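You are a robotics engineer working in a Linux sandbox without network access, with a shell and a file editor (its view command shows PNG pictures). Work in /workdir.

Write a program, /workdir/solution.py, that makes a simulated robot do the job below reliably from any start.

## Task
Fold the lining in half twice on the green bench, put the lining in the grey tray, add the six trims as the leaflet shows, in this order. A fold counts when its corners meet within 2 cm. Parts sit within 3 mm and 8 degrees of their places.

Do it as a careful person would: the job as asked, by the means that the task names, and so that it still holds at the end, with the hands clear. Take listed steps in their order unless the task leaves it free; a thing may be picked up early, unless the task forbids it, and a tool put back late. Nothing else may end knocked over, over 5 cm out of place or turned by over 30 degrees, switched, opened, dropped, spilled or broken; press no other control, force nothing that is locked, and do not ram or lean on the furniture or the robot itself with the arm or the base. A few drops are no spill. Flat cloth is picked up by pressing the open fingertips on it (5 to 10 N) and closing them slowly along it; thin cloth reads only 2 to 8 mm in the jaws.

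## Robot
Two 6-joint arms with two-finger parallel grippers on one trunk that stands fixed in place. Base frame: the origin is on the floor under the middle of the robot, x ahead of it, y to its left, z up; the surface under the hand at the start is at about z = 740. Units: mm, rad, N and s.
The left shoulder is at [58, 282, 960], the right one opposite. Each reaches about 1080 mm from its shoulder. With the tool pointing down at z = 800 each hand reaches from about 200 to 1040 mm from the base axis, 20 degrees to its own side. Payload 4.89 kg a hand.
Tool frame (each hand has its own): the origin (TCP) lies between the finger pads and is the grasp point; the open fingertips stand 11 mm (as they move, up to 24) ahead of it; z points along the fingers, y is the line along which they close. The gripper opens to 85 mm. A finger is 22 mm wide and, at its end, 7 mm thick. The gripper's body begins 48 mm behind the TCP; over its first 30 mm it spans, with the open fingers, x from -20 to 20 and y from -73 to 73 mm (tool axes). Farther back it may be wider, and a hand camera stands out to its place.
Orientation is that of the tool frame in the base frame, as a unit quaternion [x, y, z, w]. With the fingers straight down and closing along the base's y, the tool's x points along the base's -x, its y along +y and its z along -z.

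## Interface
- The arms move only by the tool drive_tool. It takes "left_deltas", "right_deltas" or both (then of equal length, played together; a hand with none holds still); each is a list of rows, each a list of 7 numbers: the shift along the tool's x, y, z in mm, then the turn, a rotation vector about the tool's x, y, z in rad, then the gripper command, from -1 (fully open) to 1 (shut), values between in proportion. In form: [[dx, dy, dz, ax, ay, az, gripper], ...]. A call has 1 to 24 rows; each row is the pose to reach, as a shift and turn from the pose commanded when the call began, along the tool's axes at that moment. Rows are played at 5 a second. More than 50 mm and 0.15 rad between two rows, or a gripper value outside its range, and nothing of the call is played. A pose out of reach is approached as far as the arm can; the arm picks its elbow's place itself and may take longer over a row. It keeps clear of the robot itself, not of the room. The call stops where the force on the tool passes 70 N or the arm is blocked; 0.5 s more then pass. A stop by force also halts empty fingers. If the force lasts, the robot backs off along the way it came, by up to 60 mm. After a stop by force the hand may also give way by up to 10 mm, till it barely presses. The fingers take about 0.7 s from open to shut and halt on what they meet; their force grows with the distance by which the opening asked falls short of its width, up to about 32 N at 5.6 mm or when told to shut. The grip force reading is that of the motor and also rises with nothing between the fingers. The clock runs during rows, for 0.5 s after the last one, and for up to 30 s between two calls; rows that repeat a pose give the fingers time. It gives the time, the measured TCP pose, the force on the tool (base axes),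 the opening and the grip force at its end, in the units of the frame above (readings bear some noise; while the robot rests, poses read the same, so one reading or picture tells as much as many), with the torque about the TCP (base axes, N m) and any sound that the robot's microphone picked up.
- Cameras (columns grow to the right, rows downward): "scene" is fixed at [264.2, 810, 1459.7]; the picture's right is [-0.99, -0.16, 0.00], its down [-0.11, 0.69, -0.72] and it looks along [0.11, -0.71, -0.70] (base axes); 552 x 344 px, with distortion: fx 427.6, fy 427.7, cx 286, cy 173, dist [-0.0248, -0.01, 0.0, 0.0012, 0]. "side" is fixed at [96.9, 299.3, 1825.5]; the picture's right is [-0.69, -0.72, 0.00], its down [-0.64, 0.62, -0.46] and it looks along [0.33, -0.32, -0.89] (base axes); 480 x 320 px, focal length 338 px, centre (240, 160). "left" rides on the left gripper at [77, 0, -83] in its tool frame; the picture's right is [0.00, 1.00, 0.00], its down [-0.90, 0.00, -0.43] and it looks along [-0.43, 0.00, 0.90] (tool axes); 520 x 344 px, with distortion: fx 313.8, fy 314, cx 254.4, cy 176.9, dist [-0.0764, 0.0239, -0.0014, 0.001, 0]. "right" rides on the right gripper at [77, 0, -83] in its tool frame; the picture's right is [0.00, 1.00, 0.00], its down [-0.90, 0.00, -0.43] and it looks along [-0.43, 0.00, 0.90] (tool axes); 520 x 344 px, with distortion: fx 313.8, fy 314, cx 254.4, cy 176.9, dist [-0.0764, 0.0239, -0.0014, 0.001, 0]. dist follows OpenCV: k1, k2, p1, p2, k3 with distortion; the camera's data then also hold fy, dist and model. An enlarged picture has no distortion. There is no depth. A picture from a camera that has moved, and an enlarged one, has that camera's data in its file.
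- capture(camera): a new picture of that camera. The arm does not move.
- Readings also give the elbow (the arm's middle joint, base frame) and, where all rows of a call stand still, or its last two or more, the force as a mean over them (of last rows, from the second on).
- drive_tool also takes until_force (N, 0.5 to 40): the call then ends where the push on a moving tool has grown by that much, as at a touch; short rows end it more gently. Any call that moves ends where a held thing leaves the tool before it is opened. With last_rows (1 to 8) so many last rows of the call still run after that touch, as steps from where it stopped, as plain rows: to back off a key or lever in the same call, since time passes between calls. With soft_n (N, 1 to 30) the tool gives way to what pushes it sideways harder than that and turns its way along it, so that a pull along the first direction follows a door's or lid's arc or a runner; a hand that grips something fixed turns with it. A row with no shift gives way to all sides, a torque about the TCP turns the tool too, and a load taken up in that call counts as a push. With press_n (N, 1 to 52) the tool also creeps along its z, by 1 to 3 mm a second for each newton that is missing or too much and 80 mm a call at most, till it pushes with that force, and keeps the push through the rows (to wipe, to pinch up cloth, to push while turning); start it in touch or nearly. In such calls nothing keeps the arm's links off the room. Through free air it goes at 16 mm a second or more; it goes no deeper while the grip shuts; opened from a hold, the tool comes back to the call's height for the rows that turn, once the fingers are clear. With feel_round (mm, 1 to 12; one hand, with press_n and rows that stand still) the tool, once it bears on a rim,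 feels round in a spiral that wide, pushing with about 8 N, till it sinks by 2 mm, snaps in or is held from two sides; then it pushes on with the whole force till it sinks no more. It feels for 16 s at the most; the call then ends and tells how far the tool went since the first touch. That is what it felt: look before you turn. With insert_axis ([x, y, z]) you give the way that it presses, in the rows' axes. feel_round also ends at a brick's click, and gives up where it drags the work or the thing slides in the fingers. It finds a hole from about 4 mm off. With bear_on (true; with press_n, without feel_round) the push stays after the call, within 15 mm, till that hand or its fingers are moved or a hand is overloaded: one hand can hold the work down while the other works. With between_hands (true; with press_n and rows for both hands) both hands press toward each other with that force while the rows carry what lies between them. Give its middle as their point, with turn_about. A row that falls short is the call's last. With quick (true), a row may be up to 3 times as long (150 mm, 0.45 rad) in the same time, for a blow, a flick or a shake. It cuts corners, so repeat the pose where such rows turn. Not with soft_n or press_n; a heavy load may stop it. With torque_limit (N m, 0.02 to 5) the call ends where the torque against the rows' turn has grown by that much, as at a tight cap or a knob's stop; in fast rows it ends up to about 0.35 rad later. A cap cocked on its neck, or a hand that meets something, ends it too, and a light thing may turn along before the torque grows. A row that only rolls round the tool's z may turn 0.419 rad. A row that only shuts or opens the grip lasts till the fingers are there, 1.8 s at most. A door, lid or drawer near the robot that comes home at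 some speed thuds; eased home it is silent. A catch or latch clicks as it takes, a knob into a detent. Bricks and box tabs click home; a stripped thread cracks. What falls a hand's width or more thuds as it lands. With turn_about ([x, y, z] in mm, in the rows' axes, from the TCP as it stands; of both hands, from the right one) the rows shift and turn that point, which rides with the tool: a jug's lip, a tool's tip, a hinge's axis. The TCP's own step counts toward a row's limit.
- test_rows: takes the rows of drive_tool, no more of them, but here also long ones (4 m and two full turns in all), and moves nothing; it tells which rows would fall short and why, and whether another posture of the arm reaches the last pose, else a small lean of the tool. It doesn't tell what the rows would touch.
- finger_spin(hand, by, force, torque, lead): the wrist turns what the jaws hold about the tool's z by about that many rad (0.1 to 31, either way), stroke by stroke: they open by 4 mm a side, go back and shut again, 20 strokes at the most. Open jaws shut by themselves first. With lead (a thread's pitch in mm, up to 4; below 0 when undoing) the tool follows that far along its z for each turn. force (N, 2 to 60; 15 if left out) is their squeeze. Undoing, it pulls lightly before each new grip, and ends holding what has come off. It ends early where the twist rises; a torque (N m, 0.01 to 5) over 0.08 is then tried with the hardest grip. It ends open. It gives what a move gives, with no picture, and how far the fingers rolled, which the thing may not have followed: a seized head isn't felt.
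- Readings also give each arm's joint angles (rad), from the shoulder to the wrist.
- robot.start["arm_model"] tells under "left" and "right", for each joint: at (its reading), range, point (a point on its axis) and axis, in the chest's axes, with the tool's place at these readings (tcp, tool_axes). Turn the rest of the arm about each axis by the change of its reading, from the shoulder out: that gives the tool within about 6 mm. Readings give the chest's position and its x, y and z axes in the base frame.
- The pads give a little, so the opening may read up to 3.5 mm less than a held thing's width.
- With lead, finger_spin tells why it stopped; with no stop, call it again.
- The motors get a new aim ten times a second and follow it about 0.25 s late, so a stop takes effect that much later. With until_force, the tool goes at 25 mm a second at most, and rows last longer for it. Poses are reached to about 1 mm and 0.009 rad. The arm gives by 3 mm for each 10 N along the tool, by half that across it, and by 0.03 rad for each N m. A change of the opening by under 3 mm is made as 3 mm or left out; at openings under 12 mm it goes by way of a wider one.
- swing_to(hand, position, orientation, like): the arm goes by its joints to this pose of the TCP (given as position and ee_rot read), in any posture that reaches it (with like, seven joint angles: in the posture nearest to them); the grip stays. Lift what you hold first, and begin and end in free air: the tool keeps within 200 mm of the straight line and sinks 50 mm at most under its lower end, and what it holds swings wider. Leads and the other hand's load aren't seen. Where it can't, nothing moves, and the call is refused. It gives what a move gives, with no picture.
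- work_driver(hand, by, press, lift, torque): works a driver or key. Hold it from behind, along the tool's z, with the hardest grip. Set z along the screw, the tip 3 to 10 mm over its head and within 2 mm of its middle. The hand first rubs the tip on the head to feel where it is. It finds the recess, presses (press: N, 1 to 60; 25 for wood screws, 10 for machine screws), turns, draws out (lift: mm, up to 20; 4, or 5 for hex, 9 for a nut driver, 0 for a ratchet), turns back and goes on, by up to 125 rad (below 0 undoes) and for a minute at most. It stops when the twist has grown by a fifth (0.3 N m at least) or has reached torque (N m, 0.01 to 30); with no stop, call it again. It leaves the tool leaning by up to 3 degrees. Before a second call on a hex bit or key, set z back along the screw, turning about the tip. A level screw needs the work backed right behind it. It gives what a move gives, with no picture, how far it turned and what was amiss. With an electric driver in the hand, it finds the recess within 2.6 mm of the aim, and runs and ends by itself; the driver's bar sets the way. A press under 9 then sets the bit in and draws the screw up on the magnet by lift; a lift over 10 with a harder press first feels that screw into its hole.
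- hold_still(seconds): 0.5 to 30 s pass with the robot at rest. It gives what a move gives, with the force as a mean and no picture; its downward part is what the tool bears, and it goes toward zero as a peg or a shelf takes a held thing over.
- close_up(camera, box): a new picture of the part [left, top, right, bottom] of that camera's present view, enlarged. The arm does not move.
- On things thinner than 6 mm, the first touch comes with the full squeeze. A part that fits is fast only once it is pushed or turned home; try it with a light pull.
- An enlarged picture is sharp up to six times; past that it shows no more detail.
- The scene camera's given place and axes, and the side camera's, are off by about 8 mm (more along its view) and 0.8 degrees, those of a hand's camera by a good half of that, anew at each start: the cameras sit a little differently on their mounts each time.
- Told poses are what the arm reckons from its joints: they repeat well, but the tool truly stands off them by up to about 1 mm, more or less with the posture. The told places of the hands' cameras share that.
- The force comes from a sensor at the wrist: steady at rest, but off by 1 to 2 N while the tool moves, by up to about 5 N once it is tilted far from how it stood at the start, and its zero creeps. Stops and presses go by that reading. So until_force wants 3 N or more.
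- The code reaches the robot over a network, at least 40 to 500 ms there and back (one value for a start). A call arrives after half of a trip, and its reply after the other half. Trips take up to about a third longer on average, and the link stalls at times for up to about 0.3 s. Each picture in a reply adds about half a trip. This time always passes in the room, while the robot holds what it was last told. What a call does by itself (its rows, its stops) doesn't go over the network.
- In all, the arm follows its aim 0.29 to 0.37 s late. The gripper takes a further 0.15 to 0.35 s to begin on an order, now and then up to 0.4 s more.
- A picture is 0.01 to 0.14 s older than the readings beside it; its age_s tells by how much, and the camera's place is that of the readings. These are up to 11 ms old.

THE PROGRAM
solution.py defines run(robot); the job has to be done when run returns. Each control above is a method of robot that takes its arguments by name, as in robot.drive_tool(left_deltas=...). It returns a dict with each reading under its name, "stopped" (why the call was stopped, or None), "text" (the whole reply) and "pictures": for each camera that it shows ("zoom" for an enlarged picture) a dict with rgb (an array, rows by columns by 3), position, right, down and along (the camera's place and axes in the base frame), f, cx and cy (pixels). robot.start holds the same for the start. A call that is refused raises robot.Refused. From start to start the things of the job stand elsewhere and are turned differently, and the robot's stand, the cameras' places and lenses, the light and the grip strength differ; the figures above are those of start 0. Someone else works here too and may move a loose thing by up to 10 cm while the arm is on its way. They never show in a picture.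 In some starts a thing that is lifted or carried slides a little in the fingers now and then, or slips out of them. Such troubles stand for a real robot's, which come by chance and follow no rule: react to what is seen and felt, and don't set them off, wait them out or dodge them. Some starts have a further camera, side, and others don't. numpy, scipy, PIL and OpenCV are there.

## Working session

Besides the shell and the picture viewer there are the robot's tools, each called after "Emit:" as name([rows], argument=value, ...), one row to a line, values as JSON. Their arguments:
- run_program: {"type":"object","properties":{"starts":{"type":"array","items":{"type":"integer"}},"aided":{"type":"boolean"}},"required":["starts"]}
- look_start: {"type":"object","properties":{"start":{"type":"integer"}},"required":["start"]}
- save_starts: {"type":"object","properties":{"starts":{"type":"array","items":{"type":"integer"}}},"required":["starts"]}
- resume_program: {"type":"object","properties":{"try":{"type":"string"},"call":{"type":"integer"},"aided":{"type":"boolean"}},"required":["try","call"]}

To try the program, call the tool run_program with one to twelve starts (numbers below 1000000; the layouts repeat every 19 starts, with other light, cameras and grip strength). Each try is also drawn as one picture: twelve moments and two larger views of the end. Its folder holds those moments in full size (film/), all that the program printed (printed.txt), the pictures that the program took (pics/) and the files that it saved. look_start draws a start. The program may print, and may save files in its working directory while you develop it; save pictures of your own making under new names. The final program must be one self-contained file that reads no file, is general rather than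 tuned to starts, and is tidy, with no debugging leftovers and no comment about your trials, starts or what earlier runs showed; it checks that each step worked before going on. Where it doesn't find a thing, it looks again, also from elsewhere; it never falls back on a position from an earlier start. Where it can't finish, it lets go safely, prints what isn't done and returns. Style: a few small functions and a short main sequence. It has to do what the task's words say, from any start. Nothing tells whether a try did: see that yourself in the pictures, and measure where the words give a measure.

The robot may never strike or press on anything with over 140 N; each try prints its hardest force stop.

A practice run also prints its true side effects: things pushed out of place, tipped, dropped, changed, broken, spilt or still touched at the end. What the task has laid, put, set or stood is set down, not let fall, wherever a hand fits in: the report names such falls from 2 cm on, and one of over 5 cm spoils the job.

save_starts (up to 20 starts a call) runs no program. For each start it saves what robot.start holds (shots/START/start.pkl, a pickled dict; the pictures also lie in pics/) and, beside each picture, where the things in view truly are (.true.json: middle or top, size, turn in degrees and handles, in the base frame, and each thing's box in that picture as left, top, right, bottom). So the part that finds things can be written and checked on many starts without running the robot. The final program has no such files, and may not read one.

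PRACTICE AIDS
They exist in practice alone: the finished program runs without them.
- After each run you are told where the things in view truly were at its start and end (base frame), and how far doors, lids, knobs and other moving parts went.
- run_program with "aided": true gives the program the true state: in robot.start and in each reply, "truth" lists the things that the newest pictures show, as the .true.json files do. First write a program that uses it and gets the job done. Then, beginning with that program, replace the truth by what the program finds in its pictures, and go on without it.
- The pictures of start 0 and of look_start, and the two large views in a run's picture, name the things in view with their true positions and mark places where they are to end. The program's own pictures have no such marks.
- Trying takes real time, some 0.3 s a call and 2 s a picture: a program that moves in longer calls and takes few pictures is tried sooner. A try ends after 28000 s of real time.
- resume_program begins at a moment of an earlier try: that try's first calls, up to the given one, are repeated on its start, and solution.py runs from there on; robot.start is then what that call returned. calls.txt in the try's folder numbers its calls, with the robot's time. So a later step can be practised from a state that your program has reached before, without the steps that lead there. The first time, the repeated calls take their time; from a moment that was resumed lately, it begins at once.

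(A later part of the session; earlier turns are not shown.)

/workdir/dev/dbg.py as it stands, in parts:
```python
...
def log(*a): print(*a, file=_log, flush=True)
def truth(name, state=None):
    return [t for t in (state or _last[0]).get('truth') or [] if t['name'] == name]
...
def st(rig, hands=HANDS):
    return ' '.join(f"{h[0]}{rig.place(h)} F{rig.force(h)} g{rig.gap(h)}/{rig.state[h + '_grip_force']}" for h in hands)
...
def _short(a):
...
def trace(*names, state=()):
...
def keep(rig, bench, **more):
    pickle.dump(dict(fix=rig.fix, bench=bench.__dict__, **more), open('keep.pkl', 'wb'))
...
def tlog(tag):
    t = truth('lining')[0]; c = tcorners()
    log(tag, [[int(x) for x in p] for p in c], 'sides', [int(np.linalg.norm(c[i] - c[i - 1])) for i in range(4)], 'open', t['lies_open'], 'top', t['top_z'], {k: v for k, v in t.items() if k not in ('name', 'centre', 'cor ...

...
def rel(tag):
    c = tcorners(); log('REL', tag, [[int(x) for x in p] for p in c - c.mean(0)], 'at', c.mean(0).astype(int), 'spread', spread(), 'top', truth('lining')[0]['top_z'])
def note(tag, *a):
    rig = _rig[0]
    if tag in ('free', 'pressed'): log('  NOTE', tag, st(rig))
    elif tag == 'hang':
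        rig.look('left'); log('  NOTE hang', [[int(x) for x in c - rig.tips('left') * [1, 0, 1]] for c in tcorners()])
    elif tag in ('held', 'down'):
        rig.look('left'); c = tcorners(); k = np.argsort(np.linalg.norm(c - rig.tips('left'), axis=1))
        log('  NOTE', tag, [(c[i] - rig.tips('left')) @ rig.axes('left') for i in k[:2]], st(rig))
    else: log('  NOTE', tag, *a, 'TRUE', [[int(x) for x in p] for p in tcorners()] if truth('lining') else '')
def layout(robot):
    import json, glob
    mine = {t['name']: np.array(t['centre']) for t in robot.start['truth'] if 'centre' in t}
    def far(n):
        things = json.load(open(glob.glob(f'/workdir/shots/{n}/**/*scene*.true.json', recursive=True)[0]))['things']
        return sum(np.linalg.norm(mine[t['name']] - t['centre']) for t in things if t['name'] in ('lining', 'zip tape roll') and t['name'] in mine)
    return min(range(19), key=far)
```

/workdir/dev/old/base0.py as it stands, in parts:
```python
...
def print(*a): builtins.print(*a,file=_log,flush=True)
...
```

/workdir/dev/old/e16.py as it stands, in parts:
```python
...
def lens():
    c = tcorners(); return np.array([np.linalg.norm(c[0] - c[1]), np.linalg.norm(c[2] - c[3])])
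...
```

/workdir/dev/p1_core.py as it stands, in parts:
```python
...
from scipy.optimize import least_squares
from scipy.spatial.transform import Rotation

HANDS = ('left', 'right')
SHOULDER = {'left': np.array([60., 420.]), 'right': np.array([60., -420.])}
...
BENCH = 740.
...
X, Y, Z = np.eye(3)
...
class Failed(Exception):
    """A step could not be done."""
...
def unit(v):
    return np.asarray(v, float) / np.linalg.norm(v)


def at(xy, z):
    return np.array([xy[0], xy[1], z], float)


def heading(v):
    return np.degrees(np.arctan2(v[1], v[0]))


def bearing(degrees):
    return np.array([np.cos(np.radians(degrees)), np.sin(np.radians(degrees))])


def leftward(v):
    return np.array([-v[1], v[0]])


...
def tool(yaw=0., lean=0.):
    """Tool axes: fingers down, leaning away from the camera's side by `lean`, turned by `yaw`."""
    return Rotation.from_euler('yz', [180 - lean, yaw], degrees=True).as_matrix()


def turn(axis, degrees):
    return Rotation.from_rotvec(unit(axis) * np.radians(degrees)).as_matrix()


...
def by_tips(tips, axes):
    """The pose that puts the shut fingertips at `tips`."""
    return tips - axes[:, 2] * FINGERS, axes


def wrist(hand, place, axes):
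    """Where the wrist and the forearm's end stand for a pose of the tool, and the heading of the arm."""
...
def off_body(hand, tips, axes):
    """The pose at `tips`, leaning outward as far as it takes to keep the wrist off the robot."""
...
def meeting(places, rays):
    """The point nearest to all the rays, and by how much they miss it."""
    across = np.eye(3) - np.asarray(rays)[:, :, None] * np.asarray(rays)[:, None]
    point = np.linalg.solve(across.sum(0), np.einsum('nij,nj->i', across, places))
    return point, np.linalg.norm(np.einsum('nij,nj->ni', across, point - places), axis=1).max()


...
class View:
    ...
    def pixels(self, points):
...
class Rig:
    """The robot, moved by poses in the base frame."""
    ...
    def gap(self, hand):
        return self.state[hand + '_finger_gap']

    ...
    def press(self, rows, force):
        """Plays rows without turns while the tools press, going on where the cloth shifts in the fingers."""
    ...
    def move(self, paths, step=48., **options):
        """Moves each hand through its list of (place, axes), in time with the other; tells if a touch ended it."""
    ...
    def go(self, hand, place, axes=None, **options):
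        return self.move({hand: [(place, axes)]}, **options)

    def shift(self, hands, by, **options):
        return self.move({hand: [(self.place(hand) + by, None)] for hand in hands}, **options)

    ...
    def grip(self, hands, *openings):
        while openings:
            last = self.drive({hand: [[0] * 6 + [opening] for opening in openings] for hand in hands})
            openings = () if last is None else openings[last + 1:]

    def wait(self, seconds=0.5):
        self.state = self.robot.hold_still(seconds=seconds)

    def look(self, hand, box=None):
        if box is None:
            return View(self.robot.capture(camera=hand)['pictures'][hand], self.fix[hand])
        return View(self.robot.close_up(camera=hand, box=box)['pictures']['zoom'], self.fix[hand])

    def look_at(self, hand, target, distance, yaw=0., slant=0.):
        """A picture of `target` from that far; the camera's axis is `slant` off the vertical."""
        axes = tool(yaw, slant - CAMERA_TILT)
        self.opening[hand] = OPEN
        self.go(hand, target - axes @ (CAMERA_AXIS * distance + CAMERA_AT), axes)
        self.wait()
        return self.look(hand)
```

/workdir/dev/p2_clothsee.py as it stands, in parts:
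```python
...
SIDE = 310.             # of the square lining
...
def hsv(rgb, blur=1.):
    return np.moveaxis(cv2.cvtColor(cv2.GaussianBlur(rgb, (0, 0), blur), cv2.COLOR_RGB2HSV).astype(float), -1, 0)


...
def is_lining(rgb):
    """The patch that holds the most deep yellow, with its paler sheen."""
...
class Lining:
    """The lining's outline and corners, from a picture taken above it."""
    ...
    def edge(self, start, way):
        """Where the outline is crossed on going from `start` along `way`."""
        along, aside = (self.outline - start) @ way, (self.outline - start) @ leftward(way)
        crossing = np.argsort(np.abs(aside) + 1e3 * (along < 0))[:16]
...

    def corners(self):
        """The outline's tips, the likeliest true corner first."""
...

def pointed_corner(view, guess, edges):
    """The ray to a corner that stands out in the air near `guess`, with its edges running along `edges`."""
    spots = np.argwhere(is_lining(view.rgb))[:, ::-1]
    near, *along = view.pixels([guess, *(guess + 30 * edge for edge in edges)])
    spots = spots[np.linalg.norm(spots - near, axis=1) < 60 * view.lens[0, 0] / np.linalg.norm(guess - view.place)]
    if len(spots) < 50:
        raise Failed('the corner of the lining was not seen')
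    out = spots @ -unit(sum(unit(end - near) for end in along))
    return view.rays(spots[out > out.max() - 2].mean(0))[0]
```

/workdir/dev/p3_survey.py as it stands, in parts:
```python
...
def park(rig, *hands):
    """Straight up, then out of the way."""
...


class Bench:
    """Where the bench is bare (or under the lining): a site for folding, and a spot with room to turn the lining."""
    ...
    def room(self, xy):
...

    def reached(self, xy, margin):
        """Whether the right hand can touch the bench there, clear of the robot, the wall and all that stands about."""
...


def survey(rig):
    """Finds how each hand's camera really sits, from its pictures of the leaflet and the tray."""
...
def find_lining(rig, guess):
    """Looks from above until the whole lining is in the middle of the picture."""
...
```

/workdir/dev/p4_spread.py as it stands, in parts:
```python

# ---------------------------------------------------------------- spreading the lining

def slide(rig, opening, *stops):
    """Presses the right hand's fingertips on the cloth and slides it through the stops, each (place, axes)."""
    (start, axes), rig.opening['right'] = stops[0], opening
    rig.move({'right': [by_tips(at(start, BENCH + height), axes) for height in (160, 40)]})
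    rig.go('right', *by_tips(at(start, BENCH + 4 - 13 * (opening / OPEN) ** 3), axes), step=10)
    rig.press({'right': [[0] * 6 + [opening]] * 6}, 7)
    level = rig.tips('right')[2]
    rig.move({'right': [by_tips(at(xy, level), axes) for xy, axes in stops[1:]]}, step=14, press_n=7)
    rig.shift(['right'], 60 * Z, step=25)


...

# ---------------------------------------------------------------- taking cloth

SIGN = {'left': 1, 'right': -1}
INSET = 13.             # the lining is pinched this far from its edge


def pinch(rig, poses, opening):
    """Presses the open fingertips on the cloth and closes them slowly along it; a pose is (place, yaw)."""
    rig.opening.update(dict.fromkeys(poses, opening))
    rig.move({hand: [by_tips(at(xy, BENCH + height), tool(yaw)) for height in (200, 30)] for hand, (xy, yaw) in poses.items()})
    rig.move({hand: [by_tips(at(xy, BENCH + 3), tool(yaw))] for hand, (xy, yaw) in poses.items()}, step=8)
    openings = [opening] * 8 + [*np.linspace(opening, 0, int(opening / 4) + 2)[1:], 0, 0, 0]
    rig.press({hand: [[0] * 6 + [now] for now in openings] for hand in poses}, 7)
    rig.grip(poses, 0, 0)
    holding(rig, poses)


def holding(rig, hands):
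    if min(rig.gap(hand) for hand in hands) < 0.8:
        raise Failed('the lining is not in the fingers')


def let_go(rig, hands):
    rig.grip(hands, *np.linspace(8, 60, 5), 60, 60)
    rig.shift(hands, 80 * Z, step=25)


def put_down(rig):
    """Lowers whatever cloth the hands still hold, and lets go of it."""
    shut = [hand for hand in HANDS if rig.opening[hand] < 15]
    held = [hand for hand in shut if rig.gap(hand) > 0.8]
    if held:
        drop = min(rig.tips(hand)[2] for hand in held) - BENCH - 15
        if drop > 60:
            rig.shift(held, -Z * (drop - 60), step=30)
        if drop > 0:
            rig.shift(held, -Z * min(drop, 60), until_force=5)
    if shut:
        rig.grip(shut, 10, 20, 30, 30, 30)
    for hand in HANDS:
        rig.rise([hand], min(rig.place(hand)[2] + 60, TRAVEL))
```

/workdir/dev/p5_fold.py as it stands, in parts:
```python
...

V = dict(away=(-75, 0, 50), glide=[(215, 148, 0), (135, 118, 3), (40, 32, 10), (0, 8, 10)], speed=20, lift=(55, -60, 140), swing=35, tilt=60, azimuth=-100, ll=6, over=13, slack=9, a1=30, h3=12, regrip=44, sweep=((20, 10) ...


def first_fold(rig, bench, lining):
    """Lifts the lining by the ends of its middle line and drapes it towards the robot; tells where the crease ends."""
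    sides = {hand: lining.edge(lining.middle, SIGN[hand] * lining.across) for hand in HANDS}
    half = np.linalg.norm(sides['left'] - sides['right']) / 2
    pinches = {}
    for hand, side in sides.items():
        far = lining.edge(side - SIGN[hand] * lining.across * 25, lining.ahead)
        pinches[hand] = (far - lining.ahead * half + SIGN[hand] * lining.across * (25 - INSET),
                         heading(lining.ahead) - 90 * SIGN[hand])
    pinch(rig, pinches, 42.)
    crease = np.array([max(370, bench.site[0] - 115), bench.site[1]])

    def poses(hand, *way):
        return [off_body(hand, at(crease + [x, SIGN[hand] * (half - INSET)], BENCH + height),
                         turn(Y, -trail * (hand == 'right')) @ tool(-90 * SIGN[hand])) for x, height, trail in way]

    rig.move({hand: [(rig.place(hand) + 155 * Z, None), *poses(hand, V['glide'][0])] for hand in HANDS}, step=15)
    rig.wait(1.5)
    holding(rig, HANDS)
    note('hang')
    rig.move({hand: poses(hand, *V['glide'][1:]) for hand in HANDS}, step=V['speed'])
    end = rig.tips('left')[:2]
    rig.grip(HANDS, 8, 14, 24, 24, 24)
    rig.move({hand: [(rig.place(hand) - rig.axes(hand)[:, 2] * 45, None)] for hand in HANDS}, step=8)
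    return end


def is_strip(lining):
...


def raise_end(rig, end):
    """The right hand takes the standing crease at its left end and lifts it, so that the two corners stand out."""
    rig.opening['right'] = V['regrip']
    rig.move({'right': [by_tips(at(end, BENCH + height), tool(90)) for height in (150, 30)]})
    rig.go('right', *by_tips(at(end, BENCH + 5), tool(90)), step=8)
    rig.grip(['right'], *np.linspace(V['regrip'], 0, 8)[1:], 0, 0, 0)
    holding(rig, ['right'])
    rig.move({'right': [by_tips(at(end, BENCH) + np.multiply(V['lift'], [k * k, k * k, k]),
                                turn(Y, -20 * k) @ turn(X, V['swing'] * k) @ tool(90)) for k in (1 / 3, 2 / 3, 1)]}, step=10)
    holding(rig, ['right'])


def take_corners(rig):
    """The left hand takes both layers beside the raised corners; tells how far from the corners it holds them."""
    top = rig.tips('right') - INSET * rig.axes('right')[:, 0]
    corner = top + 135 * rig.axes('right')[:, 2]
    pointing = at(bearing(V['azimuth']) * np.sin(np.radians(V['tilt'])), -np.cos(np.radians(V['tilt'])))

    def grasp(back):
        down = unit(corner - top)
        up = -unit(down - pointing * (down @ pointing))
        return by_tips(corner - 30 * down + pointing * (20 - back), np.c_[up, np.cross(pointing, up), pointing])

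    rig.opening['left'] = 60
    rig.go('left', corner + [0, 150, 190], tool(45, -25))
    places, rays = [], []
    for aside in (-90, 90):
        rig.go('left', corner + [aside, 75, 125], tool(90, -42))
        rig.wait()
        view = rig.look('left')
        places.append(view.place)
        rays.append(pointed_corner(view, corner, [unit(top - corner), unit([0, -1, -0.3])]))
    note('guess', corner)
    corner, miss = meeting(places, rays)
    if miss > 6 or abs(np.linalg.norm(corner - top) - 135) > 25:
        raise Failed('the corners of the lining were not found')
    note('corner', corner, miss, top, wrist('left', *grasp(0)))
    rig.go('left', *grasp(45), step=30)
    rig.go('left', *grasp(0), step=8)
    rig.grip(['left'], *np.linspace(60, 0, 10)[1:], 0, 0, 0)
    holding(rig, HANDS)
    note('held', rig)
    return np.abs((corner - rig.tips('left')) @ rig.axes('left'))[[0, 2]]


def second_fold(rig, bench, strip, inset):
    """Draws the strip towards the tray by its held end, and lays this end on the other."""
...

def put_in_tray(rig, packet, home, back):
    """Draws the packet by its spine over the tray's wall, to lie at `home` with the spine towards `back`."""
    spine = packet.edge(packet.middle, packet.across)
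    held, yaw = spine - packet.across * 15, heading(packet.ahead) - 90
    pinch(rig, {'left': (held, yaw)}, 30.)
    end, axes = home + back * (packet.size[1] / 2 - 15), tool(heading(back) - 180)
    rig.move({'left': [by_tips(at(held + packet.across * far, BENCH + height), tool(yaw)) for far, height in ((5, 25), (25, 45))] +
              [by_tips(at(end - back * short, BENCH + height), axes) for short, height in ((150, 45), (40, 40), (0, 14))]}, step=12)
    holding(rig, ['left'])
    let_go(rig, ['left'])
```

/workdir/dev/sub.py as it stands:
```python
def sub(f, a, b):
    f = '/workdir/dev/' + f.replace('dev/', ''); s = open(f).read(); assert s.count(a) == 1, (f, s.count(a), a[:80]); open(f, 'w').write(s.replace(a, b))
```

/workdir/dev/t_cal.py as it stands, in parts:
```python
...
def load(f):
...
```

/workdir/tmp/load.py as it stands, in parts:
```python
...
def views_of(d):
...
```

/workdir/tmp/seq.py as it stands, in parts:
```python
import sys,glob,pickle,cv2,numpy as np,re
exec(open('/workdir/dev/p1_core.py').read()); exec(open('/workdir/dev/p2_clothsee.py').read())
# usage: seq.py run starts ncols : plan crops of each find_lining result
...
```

```bash
cd /workdir; cat > tmp/t.py <<'E'
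exec(open('tmp/load.py').read())
for s,guess,top in ((382,[460,-7.6,783.5],[422,-85,887]),(390,[460.6,-49.3,783.5],[422,-127,887]),(395,[461.8,-58.5,782.5],[423,-136,887])):
    vs=views_of(f'054_start{s}')[-4:-2]; guess=np.array(guess); top=np.array(top)
    rays=[pointed_corner(v,guess,[unit(top-guess),unit([0,-1,-.3])]) for v in vs]
    c,m=meeting([v.place for v in vs],rays); print(s,c,m,np.linalg.norm(c-top),[v.pixels(v.place+100*r) for v,r in zip(vs,rays)],[v.pixels(guess) for v in vs])
E
python3 tmp/t.py
```

```text
382 [485.5 -34.4 769.9] 11.210437844922648 142.48538489770854 [array([119.6, 135.7]), array([320.6, 161.7])] [array([138.1, 173.2]), array([359. , 173.9])]
390 [493.4 -84.  764.1] 11.198629828458774 148.43775761716762 [array([121.6, 129.7]), array([317. , 153.9])] [array([144.5, 172.2]), array([366.4, 171.9])]
395 [485.3 -92.7 737.4] 8.203053473233819 167.70633612730768 [array([138.2, 144.1]), array([319.5, 162. ])] [array([141.8, 172.5]), array([363.2, 174. ])]
```

```bash
cd /workdir; python3 tmp/seq.py 054 392,384,387,389,382,390,395,397,388 11 127; grep -h "\] pinch" runs/054_start38[78]/log.txt | cut -c1-200
```

```text
[124-128 s24 t217 r313] pinch  {'left': '([ 390.  -136.9] -83.2)', 'right': '([ 421.5 -416.5] 96.8)'} 42.0  ->  l[ 389.6 -136.7  765. ] F[ 0.7 -1.1  3.6] g2.0/33.6 r[ 421.2 -416.5  765.3] F[-2.4  1.2 
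[175-179 s33 t329 r651] pinch  {'left': '([ 413.  -118.8] -85.9)'} 30.0  ->  l[ 413.6 -119.4  766.6] F[ 0.3 -0.3  7. ] g2.0/33.7 r[ 451.2 -420.3 1080.6] F[ 0.2  0.  -0.2] g85.2/0.1
[197-201 s32 t325 r511] pinch  {'left': '([ 487. -135.] -98.8)', 'right': '([ 450.5 -412.6] 81.2)'} 42.0  ->  l[ 488.1 -135.3  765. ] F[-0.6  0.1  7.5] g2.0/42.6 r[ 449.8 -412.   765.7] F[ 1.4 -0.1  1
[248-252 s41 t456 r937] pinch  {'left': '([395.5 -69.7] -83.5)'} 30.0  ->  l[396.1 -70.3 768. ] F[ 1.1 -1.1  6.7] g1.6/20.1 r[ 450.8 -420.1 1080.4] F[ 0.3  0.3 -0.2] g84.8/0.1
```

View /workdir/tmp/a.png

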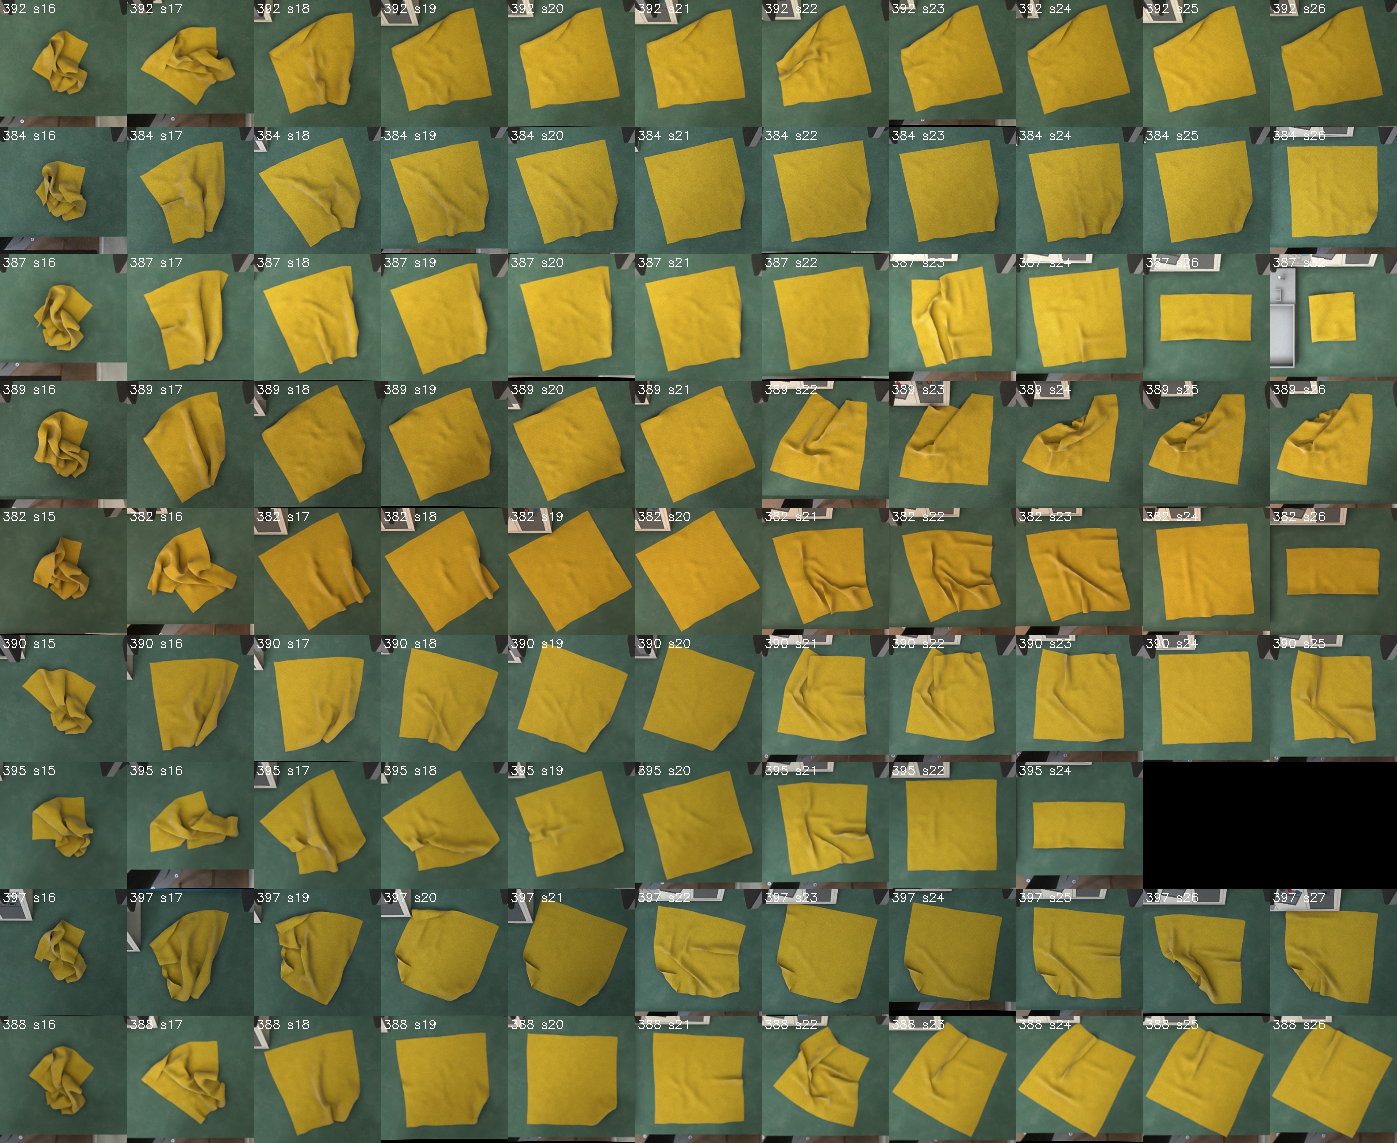

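```bash
cd /workdir; grep -B1 "passed its limit" runs/054_start380/log.txt | head -1 | grep -o "\-> .*"; grep -h -i "hardest" runs/054_start380/*.txt | head -3; cat > tmp/t.py <<'E'
exec(open('tmp/load.py').read())
def tow(m,th,p,q,L):
    u=unit(p-m); r=np.linalg.norm(p-m); a0=heading(u); w=heading(q-p); d=np.linalg.norm(q-p)
    s=(a0-w+180)%360-180; s2=2*np.degrees(np.arctan(np.tan(np.radians(s/2))*np.exp(-d/L)))
    return q-r*bearing(w+s2), s2-s, s
for d in sorted(glob.glob('runs/054_*')):
    prev=None;sl=None
    for l in open(d+'/log.txt'):
        m=re.search(r'find_lining.*area ([\d.]+) c\[ *([-\d.]+) +([-\d.]+) *\] size.*rot (-?\d+).*TRUE (\[\[.*\]\])',l)
        if m:
            cur=(float(m[1]),np.array([float(m[2]),float(m[3])]),float(m[4]),np.array(eval(m[5])))
            if prev and sl is not None and prev[0]>.93 and cur[0]>.93:
                c,dr,s=tow(prev[1],prev[2],*sl,270); print(d[-3:],'len',int(np.linalg.norm(sl[1]-sl[0])),'swerve',int(s),'rot pred',int(dr),'true',int((cur[2]-prev[2]+45)%90-45),'err',(c-cur[1]).round(),prev[0],cur[0])
            prev=cur;sl=None
        m=re.search(r'\] slide  0.0 \(\[ *([-\d.]+) +([-\d.]+) *\] \) \(\[ *([-\d.]+) +([-\d.]+)',l)
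        if m: sl=np.array(m.groups(),float).reshape(2,2)
E
python3 tmp/t.py
```

```text
-> ([ 369.3 -454.1] [ 284.1 -483.2]) 
380 len 60 swerve -19 rot pred 3 true 3 err [-6.  6.] 0.98 0.97
380 len 49 swerve -22 rot pred 3 true 2 err [-4.  4.] 0.96 0.96
380 len 39 swerve 9 rot pred -1 true -1 err [ 6. -5.] 0.96 0.98
380 len 70 swerve -32 rot pred 7 true 5 err [-2.  5.] 0.98 0.96
380 len 39 swerve 9 rot pred -1 true 1 err [ 4. -2.] 0.96 0.98
380 len 51 swerve 145 rot pred -6 true 0 err [ 32. -17.] 0.98 0.94
382 len 40 swerve 0 rot pred 0 true 0 err [ -2. -11.] 1.01 1.02
383 len 50 swerve 8 rot pred -1 true 4 err [ 9. 10.] 0.96 1.01
383 len 49 swerve -30 rot pred 4 true 4 err [ -9. -21.] 0.94 1.0
383 len 39 swerve 11 rot pred -1 true 2 err [ 2. -6.] 0.94 1.0
384 len 49 swerve 0 rot pred 0 true 1 err [ 7. -4.] 0.94 0.97
384 len 60 swerve 7 rot pred -1 true -4 err [-4. -1.] 0.97 0.96
384 len 39 swerve 0 rot pred 0 true 0 err [5. 6.] 0.96 0.98
384 len 70 swerve -7 rot pred 1 true 0 err [-17. -14.] 0.97 0.99
387 len 39 swerve 31 rot pred -4 true -1 err [-8.  9.] 0.95 0.98
388 len 49 swerve 43 rot pred -6 true -5 err [-5.  6.] 0.94 0.98
388 len 39 swerve 0 rot pred 0 true -5 err [-1.  5.] 0.96 0.99
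388 len 39 swerve 1 rot pred 0 true 3 err [ 6. -3.] 0.99 1.01
388 len 40 swerve 1 rot pred 0 true 0 err [ 5. -2.] 1.01 1.0
388 len 39 swerve 2 rot pred 0 true 1 err [ 0. -7.] 0.96 1.0
389 len 60 swerve -1 rot pred 0 true 1 err [ 5. 12.] 0.94 0.97
389 len 40 swerve 0 rot pred 0 true 0 err [-20.  10.] 0.97 1.0
389 len 50 swerve 12 rot pred -2 true 0 err [  2. -12.] 0.98 1.01
390 len 39 swerve 2 rot pred 0 true 2 err [-4.  7.] 0.95 0.97
393 len 49 swerve 12 rot pred -2 true 0 err [-31.   6.] 0.97 0.99
393 len 80 swerve -10 rot pred 2 true 3 err [-25. -31.] 0.94 1.01
393 len 40 swerve 0 rot pred 0 true -1 err [  3. -10.] 0.97 1.0
393 len 40 swerve -11 rot pred 1 true 2 err [-11. -13.] 0.99 1.02
395 len 50 swerve 0 rot pred 0 true 0 err [-2. -9.] 0.96 0.99
397 len 69 swerve -19 rot pred 4 true 3 err [-5. -7.] 0.95 0.96
```

```bash
cd /workdir; cat > tmp/ed.py <<'E'
from sub import sub
import re
f='dev/p4_spread.py'; s=open(f).read()
a=s.index('def slide('); b=s.index('# ---------------------------------------------------------------- taking cloth')
s=s[:a]+'''def slide(rig, start, end):
    """Presses the right hand's shut fingertips on the cloth at `start` and draws it to `end`."""
    axes = max((off_body('right', at(xy, BENCH), tool())[1] for xy in (start, (start + end) / 2, end)), key=lambda a: a[2, 2])
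    rig.opening['right'] = 0
    rig.move({'right': [by_tips(at(start, BENCH + height), axes) for height in (160, 40)]})
    rig.go('right', *by_tips(at(start, BENCH + 4), axes), step=10)
    rig.press({'right': [[0] * 7] * 6}, 7)
    rig.go('right', *by_tips(at(end, rig.tips('right')[2]), axes), step=14 if axes[2, 2] < -0.99 else 8, press_n=7)
    rig.shift(['right'], 60 * Z, step=25)


def pulls(bench, lining, corner, longest):
    """The (start, end, swerve) of the outward pulls at that tip of the lining for which there is room."""
    start = corner.place + 18 * unit(sum(corner.edges))
    away = heading(unit(-sum(corner.edges)) + unit(corner.place - lining.centre))
    for swerve in range(-60, 61, 10) if bench.reached(start, 30) else ():
        for length in np.arange(30, longest + 1, 10):
            end = start + length * bearing(away + swerve)
            if not bench.reached(end, 60) or np.linalg.norm(end - SHOULDER['right']) < 220:
                break
            yield start, end, swerve


def opening_pull(bench, lining, pulled):
    """The start and end of the pull most likely to open the lining; tips near `pulled` have just had one."""
    options = []
    for corner in lining.corners():
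        wanted = np.clip(260 - np.linalg.norm(corner.place - lining.centre), 40, 150) * (1.4 if lining.area < 55000 else 1)
        for start, end, swerve in pulls(bench, lining, corner, wanted):
            fresh = 0.1 if min((np.linalg.norm(start - last) for last in pulled), default=99) < 45 else 1
            roomy = 1 + np.clip((bench.spot - lining.centre) @ unit(end - start) / 300, -0.5, 0.5)
            worth = fresh * roomy * np.linalg.norm(end - start) * np.cos(np.radians(swerve)) / (1 + corner.doubt / 3)
            options.append((-worth, *start, *end))
    if not options:
        raise Failed('no corner of the lining is within reach')
    return np.reshape(min(options)[1:], (2, 2))


def awkwardness(bench, middle, ahead):
    """By how much the ends of the lining's middle line lie beyond the hands' easy reach."""
    misses = [3 * (abs(heading(ahead)) - 45)]
    for hand in HANDS:
        xy = middle + SIGN[hand] * leftward(ahead) * (SIDE / 2 - INSET)
        out = xy - SHOULDER[hand]
        misses += [300 - np.linalg.norm(out), np.linalg.norm(out) - 850, 255 - abs(leftward(unit(out)) @ xy),
                   70 - bench.room(xy)[0], bench.wall + 85 - wrist(hand, at(xy, BENCH), tool())[1][1]]
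    return np.maximum(misses, 0).sum()


def towing_pull(bench, lining, ahead):
    """The start and end of the pull that best brings the flat lining within reach; it follows like a trailer."""
    options = []
    for corner in lining.corners():
        for start, end, swerve in pulls(bench, lining, corner, 180) if corner.doubt < 2 else ():
            length, way = np.linalg.norm(end - start), heading(end - start)
            skew = (heading(start - lining.middle) - way + 180) % 360 - 180
            rest = 2 * np.degrees(np.arctan(np.tan(np.radians(skew / 2)) * np.exp(-length / 270)))
            middle = end - np.linalg.norm(start - lining.middle) * bearing(way + rest)
            cost = sum(awkwardness(bench, middle + off, bearing(heading(ahead) + rest - skew + more))
                       for off, more in (([15, 0], 4), ([-15, 0], -4), ([0, 15], 0), ([0, -15], 0)))
            options.append((cost / 4 + length / 20 + abs(swerve) / 10, *start, *end))
    return np.reshape(min(options)[1:], (2, 2)) if options else opening_pull(bench, lining, [])


def way_to_fold(bench, lining):
    """The handiest direction across a middle line whose ends both lie flat, and how deep its corners are tucked."""
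    ways = []
    for ahead in (lining.ahead, lining.across, -lining.ahead, -lining.across):
        along, aside = ((lining.outline - lining.middle) @ np.c_[ahead, leftward(ahead)]).T
        inside = np.minimum(np.ptp(along) / 2 - np.abs(along), np.ptp(aside) / 2 - np.abs(aside))
        if np.abs(lining.size - SIDE - 6).max() < 9 and lining.fill > 0.8 and inside[np.abs(along) < 25].max() < 9:
            cost = awkwardness(bench, lining.middle, ahead) + inside[along > 0].max() + abs(heading(ahead)) / 10
            ways.append((cost, inside.max(), *ahead))
    return (np.array(min(ways)[2:]), min(ways)[1]) if ways else (None, np.inf)


def spread_out(rig, bench):
    """Pulls the lining flat by its tips and within reach; a corner that stays tucked under falls open in the fold."""
    lining, pulled, idle = find_lining(rig, bench.spot), [], 0
    for _ in range(20):
        ahead, tucked = way_to_fold(bench, lining)
        flat = ahead is not None and (tucked < 7 or idle > 1)
        if flat and awkwardness(bench, lining.middle, ahead) == 0:
            return lining, ahead
        start, end = towing_pull(bench, lining, ahead) if flat else opening_pull(bench, lining, pulled[-2:])
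        try:
            slide(rig, start, end)
        except Failed:
            put_down(rig)
        pulled, area = pulled + [end], lining.area
        lining = find_lining(rig, lining.centre + (end - start) / 2)
        idle = 0 if lining.area > area + 2500 else idle + 1
    raise Failed('the lining could not be spread flat')


'''+s[b:]
a=s.index('def pinch('); b=s.index('def holding(')
s=s[:a]+'''def pinch(rig, poses, opening, drift=0.):
    """Presses the open fingertips on the cloth and closes them slowly along it; a pose is (place, axes).

    With a drift of 1 or -1, one finger stays where it is and the other one goes all the way.
    """
    openings = [opening] * 8 + [*np.linspace(opening, 0, int(opening / 4) + 2)[1:], 0, 0, 0]
    for force in (7, 10, 10):
        rig.opening.update(dict.fromkeys(poses, opening))
        for heights, step in (((200, 30) if force == 7 else (30,), 48), ((3,), 8)):
            rig.move({hand: [by_tips(at(xy, BENCH + h), axes) for h in heights] for hand, (xy, axes) in poses.items()}, step=step)
        rig.press({hand: [[0, drift * (opening - now) / 2, 0, 0, 0, 0, now] for now in openings] for hand in poses}, force)
        rig.grip(poses, 0, 0)
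        note('pressed')
        poses = {hand: pose for hand, pose in poses.items() if rig.gap(hand) < 0.8}
        if not poses:
            return
        rig.shift(poses, 25 * Z)
    raise Failed('the lining could not be pinched up')


'''+s[b:]
s=s.replace('''SIGN = {'left': 1, 'right': -1}
INSET = 13.             # the lining is pinched this far from its edge


''','')
s=s.replace('''spreading the lining

''','''spreading the lining

SIGN = {'left': 1, 'right': -1}
INSET = 13.             # the lining is pinched this far from its edge


''')
open(f,'w').write(s)

f='dev/p2_clothsee.py'; s=open(f).read()
s=s[:s.index('def pointed_corner')]+'''def hanging_tips(view, guess):
    """The rays to the lowest tips of the lining that hangs near `guess`."""
    hue, saturation, _ = hsv(view.rgb, 0.6)
    patch = ndimage.binary_propagation(is_lining(view.rgb), np.ones((3, 3)), (hue > 15) & (hue < 42) & (saturation > 85))
    lowest = (patch * np.arange(len(patch))[:, None]).max(0)
    columns, found = find_peaks(lowest, prominence=4, height=1)
    tips = np.c_[columns, found['peak_heights']]
    per_mm = view.lens[0, 0] / np.linalg.norm(guess - view.place)
    tips = tips[np.linalg.norm(tips - view.pixels(guess), axis=1) < 75 * per_mm]
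    if not len(tips):
        raise Failed('the corners of the lining were not seen')
    return view.rays(tips[tips[:, 1] > tips[:, 1].max() - 25 * per_mm])
'''
open(f,'w').write(s)
sub('dev/p1_core.py','from scipy.spatial.transform','from scipy.signal import find_peaks\nfrom scipy.spatial.transform')

f='dev/p5_fold.py'; s=open(f).read()
a=s.index('def first_fold'); b=s.index('    crease = np.array')
s=s[:a]+'''def first_fold(rig, bench, lining, ahead):
    """Lifts the lining by the ends of its middle line and drapes it towards the robot; tells where the crease ends."""
    sides = {hand: lining.edge(lining.middle, SIGN[hand] * leftward(ahead)) for hand in HANDS}
    half = np.linalg.norm(sides['left'] - sides['right']) / 2
    pinch(rig, {hand: (side - SIGN[hand] * leftward(ahead) * INSET, tool(heading(ahead) - 90 * SIGN[hand]))
                for hand, side in sides.items()}, 42.)
'''+s[b:]
a=s.index('def raise_end'); b=s.index('    pointing = at(')
s=s[:a]+'''def raise_end(rig, end):
    """The right hand takes the standing crease at its left end and lifts it; tells where the two corners stand out."""
    rig.opening['right'] = V['regrip']
    rig.move({'right': [by_tips(at(end, BENCH + height), tool(90)) for height in (150, 30)]})
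    rig.go('right', *by_tips(at(end, BENCH + 5), tool(90)), step=8)
    rig.grip(['right'], *np.linspace(V['regrip'], 0, 8)[1:], 0, 0, 0)
    holding(rig, ['right'])
    lift = [by_tips(at(end, BENCH) + np.multiply(V['lift'], [k * k, k * k, k]),
                    turn(Y, -20 * k) @ turn(X, V['swing'] * k) @ tool(90)) for k in (1 / 3, 2 / 3, 1)]
    for attempt in range(3):
        rig.move({'right': lift[1::-1] + lift[1:] if attempt else lift}, step=10)
        holding(rig, ['right'])
        corner, parted = sight_corners(rig)
        if parted < 18:
            break
    return corner


def sight_corners(rig):
    """Where the raised corners are, seen from two sides, and how far they have parted."""
    top = rig.tips('right') - INSET * rig.axes('right')[:, 0]
    guess = top + 135 * rig.axes('right')[:, 2]
    rig.opening['left'] = 60
    rig.go('left', guess + [0, 150, 190], tool(45, -25))
    places, rays, parted = [], [], 0
    for aside in (-70, 110):
        rig.go('left', guess + [aside, 75, 125], tool(90, -42))
        rig.wait()
        view = rig.look('left')
        tips = hanging_tips(view, guess)
        places, rays = places + [view.place], rays + [unit(tips.mean(0))]
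        parted = max(parted, np.linalg.norm(np.ptp(tips, axis=0)) * np.linalg.norm(guess - view.place))
    corner, miss = meeting(places, rays)
    note('corner', corner, round(miss), round(parted), top)
    if miss > 12 or abs(np.linalg.norm(corner - top) - 140) > 25:
        raise Failed('the corners of the lining were not found')
    return corner, parted


def take_corners(rig, corner):
    """The left hand takes both layers beside the raised corners; tells how far from the corners it holds them."""
    top = rig.tips('right') - INSET * rig.axes('right')[:, 0]
'''+s[b:]
a=s.index("    rig.opening['left'] = 60\n    rig.go('left', corner + [0, 150"); b=s.index("    rig.go('left', *grasp(45)")
s=s[:a]+s[b:]
a=s.index('def put_in_tray')
s=s[:a]+'''def put_in_tray(rig, packet, home, back):
    """Gathers the packet's spine between the fingers and draws it over the tray's wall, to lie at `home`."""
    spine = packet.edge(packet.middle, packet.across)
    depth, opening = V['depth'], V['depth'] + 10.
    axes = tool(heading(packet.ahead))
    pinch(rig, {'left': (spine + packet.across * (opening / 2 - depth), turn(at(packet.ahead, 0), V['tip']) @ axes)}, opening, -1)
    note('spine')
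    held = rig.tips('left')[:2]
    end, square = home + back * (packet.size[1] / 2 - depth + 8), tool(heading(back) - 90)
    rig.move({'left': [by_tips(at(held + packet.across * far, BENCH + height), axes) for far, height in ((5, 25), (25, 50))] +
              [by_tips(at(end - back * short, BENCH + height), square) for short, height in ((150, 50), (40, 42), (0, 16))]}, step=12)
    holding(rig, ['left'])
    note('spine')
    rig.grip(['left'], 8, 14, 20, 26, 26, 26)
    rig.shift(['left'], 80 * Z, step=15)
'''
s=s.replace("V = dict(","V = dict(depth=24., tip=-4, ")
open(f,'w').write(s)
s=open('dev/p4_spread.py').read()
a=s.index('def let_go'); b=s.index('def put_down'); open('dev/p4_spread.py','w').write(s[:a]+s[b:])
sub('dev/dbg.py',"    elif tag == 'hang':","    elif tag == 'spine':\n        rig.look('left'); rel('spine ' + st(rig, ['left']))\n    elif tag == 'hang':")
E
PYTHONPATH=dev python3 tmp/ed.py
cat > dev/e44.py <<'E'
TABLE = [dict(over=11), dict(over=11, lift=(50, -55, 122), swing=28, depth=32.)]
trace('find_lining', 'first_fold', 'raise_end', 'take_corners', 'second_fold', 'put_in_tray', 'survey', 'put_down', 'opening_pull', 'towing_pull', 'way_to_fold', state=('pinch', 'slide'))
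def run(robot):
    n = layout(robot); V.update(TABLE[n % 2]); log('VARIANT', n % 2)
    rig = Rig(robot); bench = survey(rig); keep(rig, bench); log('site', bench.site, 'spot', bench.spot, 'wall', bench.wall)
    tray = [t for t in truth('grey tray', robot.start) if 'top' in t] or [t for t in truth('grey tray') if 'top' in t]
    try:
        lining, ahead = spread_out(rig, bench); tlog('RESULT flat')
        end = first_fold(rig, bench, lining, ahead)
        strip = find_lining(rig, end + [60, -140]); tlog('RESULT strip ' + str(is_strip(strip)))
        if not is_strip(strip): return
        middle = second_fold(rig, bench, strip, take_corners(rig, raise_end(rig, end)))
        packet = find_lining(rig, middle); rig.look('right', [180, 90, 340, 200]); park(rig, 'right'); rel('RESULT packet ' + _short(packet).split('[\'')[0])
        home = np.array(tray[0]['top'][:2]) - [60, 0] if False else np.array(tray[0]['top'][:2])
        put_in_tray(rig, packet, home, Y[:2])
        packet = Lining(rig.look_at('left', at(home + [50, 0], BENCH), 350), 750); rel('RESULT tray ' + _short(packet).split('[\'')[0])
    except Failed as e:
        log('RESULT FAILED', e, st(rig)); rig.look('left'); rig.look('right')
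    except Exception as e:
        import traceback; log('RESULT CRASH', traceback.format_exc()[-300:])
E
dev/mk e44; sed -i 's/best_pull|square_up|unrolling.\*-> \\()/opening_pull|towing_pull)/; s/s\/.\*\\\] best_pull.\*\/p\//s\/.*\\] opening_pull.*\/p\/; s\/.*\\] towing_pull.*\/T\//' tmp/res; cat tmp/res
cat > tmp/t.py <<'E'
exec(open('tmp/load.py').read())
import time
for s,guess,top in ((382,[460,-7.6,783.5],[422,-85,887]),(390,[460.6,-49.3,783.5],[422,-127,887]),(395,[461.8,-58.5,782.5],[423,-136,887])):
    vs=views_of(f'054_start{s}')[-4:-2]; guess=np.array(guess); top=np.array(top)
    tips=[hanging_tips(v,guess) for v in vs]
    c,m=meeting([v.place for v in vs],[unit(t.mean(0)) for t in tips]); print(s,c,m,np.linalg.norm(c-top),[np.linalg.norm(np.ptp(t,axis=0))*np.linalg.norm(guess-v.place) for v,t in zip(vs,tips)])
for s,idx in ((392,[19,20]),(384,[20,22]),(389,[18,20]),(382,[19]),(390,[19]),(397,[19,20]),(393,[19]),(387,[21])):
    vs=views_of(f'054_start{s}'); b=Bench.__new__(Bench); b.__dict__.update(pickle.load(open(f'runs/054_start{s}/keep.pkl','rb'))['bench'])
    for i in idx:
        L=Lining(vs[i]); a,t=way_to_fold(b,L); t0=time.time()
        print(s,i,L.middle,L.size,round(L.fill,2),None if a is None else (round(heading(a)),round(t),round(awkwardness(b,L.middle,a)),towing_pull(b,L,a).ravel()),round(time.time()-t0,1))
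E
python3 tmp/t.py
```

```text
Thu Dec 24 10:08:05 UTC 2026
checked 921 lines DUPLICATES set()
#!/bin/bash
for d in /workdir/runs/$1_*; do echo == ${d##*start} $(grep VARIANT $d/log.txt | cut -c9-) acts: $(grep -E "\] (opening_pull|towing_pull)|FAILED" $d/log.txt | sed -E 's/.*\] unrolling.*/u/; s/.*\] opening_pull.*/p/; s/.*\] towing_pull.*/T/; s/.*\] square_up.*/Q/; s/.*lay_out.*True.*/F/; s/.*lay_out.*False.*/C/; s/.*FAILED.*/x/' | tr -d '\n'); grep RESULT $d/log.txt | grep -v "RESULT spread" | sed -E 's/ +/ /g; s/L area [0-9.]+ c\[[^]]*\]//; s/(strip \w+|flat) .*sides/\1/; s/(REL )?RESULT//' | cut -c1-170; done
382 [488.3 -25.  777.1] 5.674929854420849 141.7355514746644 [np.float64(4.75854089215303), np.float64(0.0)]
390 [496.  -78.  766.7] 7.353003997311357 149.50404806650107 [np.float64(0.0), np.float64(0.0)]
395 [476.  -77.2 769.3] 1.6545067031463745 141.88230873135134 [np.float64(45.32987961721862), np.float64(34.00489678031864)]
392 19 [ 493.1 -386.3] [316.8 311.5] 0.85 (11, 63, 0, array([ 534.4, -237.7,  547.8, -210.8])) 1.0
392 20 [ 516.3 -326.2] [311.7 312.3] 0.86 (10, 58, 0, array([ 402.6, -487.2,  384.9, -511.4])) 0.6
384 20 [ 455.8 -454.4] [315.3 315.8] 0.94 (-77, 36, 278, array([ 626.8, -562.5,  751.6, -499.2])) 0.3
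384 22 [ 435.  -464.9] [316.2 317. ] 0.94 (-81, 28, 319, array([ 554.4, -300.1,  476.4, -137.9])) 0.3
389 18 [ 456.  -389.4] [312.7 313.6] 0.92 (22, 36, 11, array([ 514.4, -216.8,  528.1, -168.7])) 0.4
389 20 [ 455.4 -336.5] [313.2 315.8] 0.97 (23, 13, 2, array([ 639.1, -410.8,  666.5, -423.1])) 0.5
382 19 [ 452.9 -313.1] [316.8 321.1] 0.96 (30, 10, 5, array([ 644.6, -362.7,  673.4, -370.9])) 0.6
390 19 [ 500.4 -414.5] [313.4 313.2] 0.95 (-18, 40, 0, array([ 407.4, -239.1,  393.2, -212.7])) 0.3
397 19 [ 475.1 -382.7] [309.9 306. ] 0.88 None 0.0
397 20 [ 485.7 -402.2] [314.8 315.8] 0.91 (-20, 45, 8, array([ 326.1, -432.7,  277.2, -482.8])) 0.0
393 19 [ 481.5 -426.6] [317.8 313.7] 0.96 (35, 31, 24, array([ 516.9, -226.8,  534.5, -138.5])) 0.4
387 21 [ 413.  -531.9] [316.4 313.8] 0.95 (10, 30, 68, array([ 530.5, -366.9,  511. , -188. ])) 0.3
```

```bash
cd /workdir; sed -i 's/for aside in (-70, 110):/for aside in (-15, 115):/' dev/p5_fold.py; dev/mk e44
```

```text
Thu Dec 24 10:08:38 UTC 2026
checked 921 lines DUPLICATES set()
```

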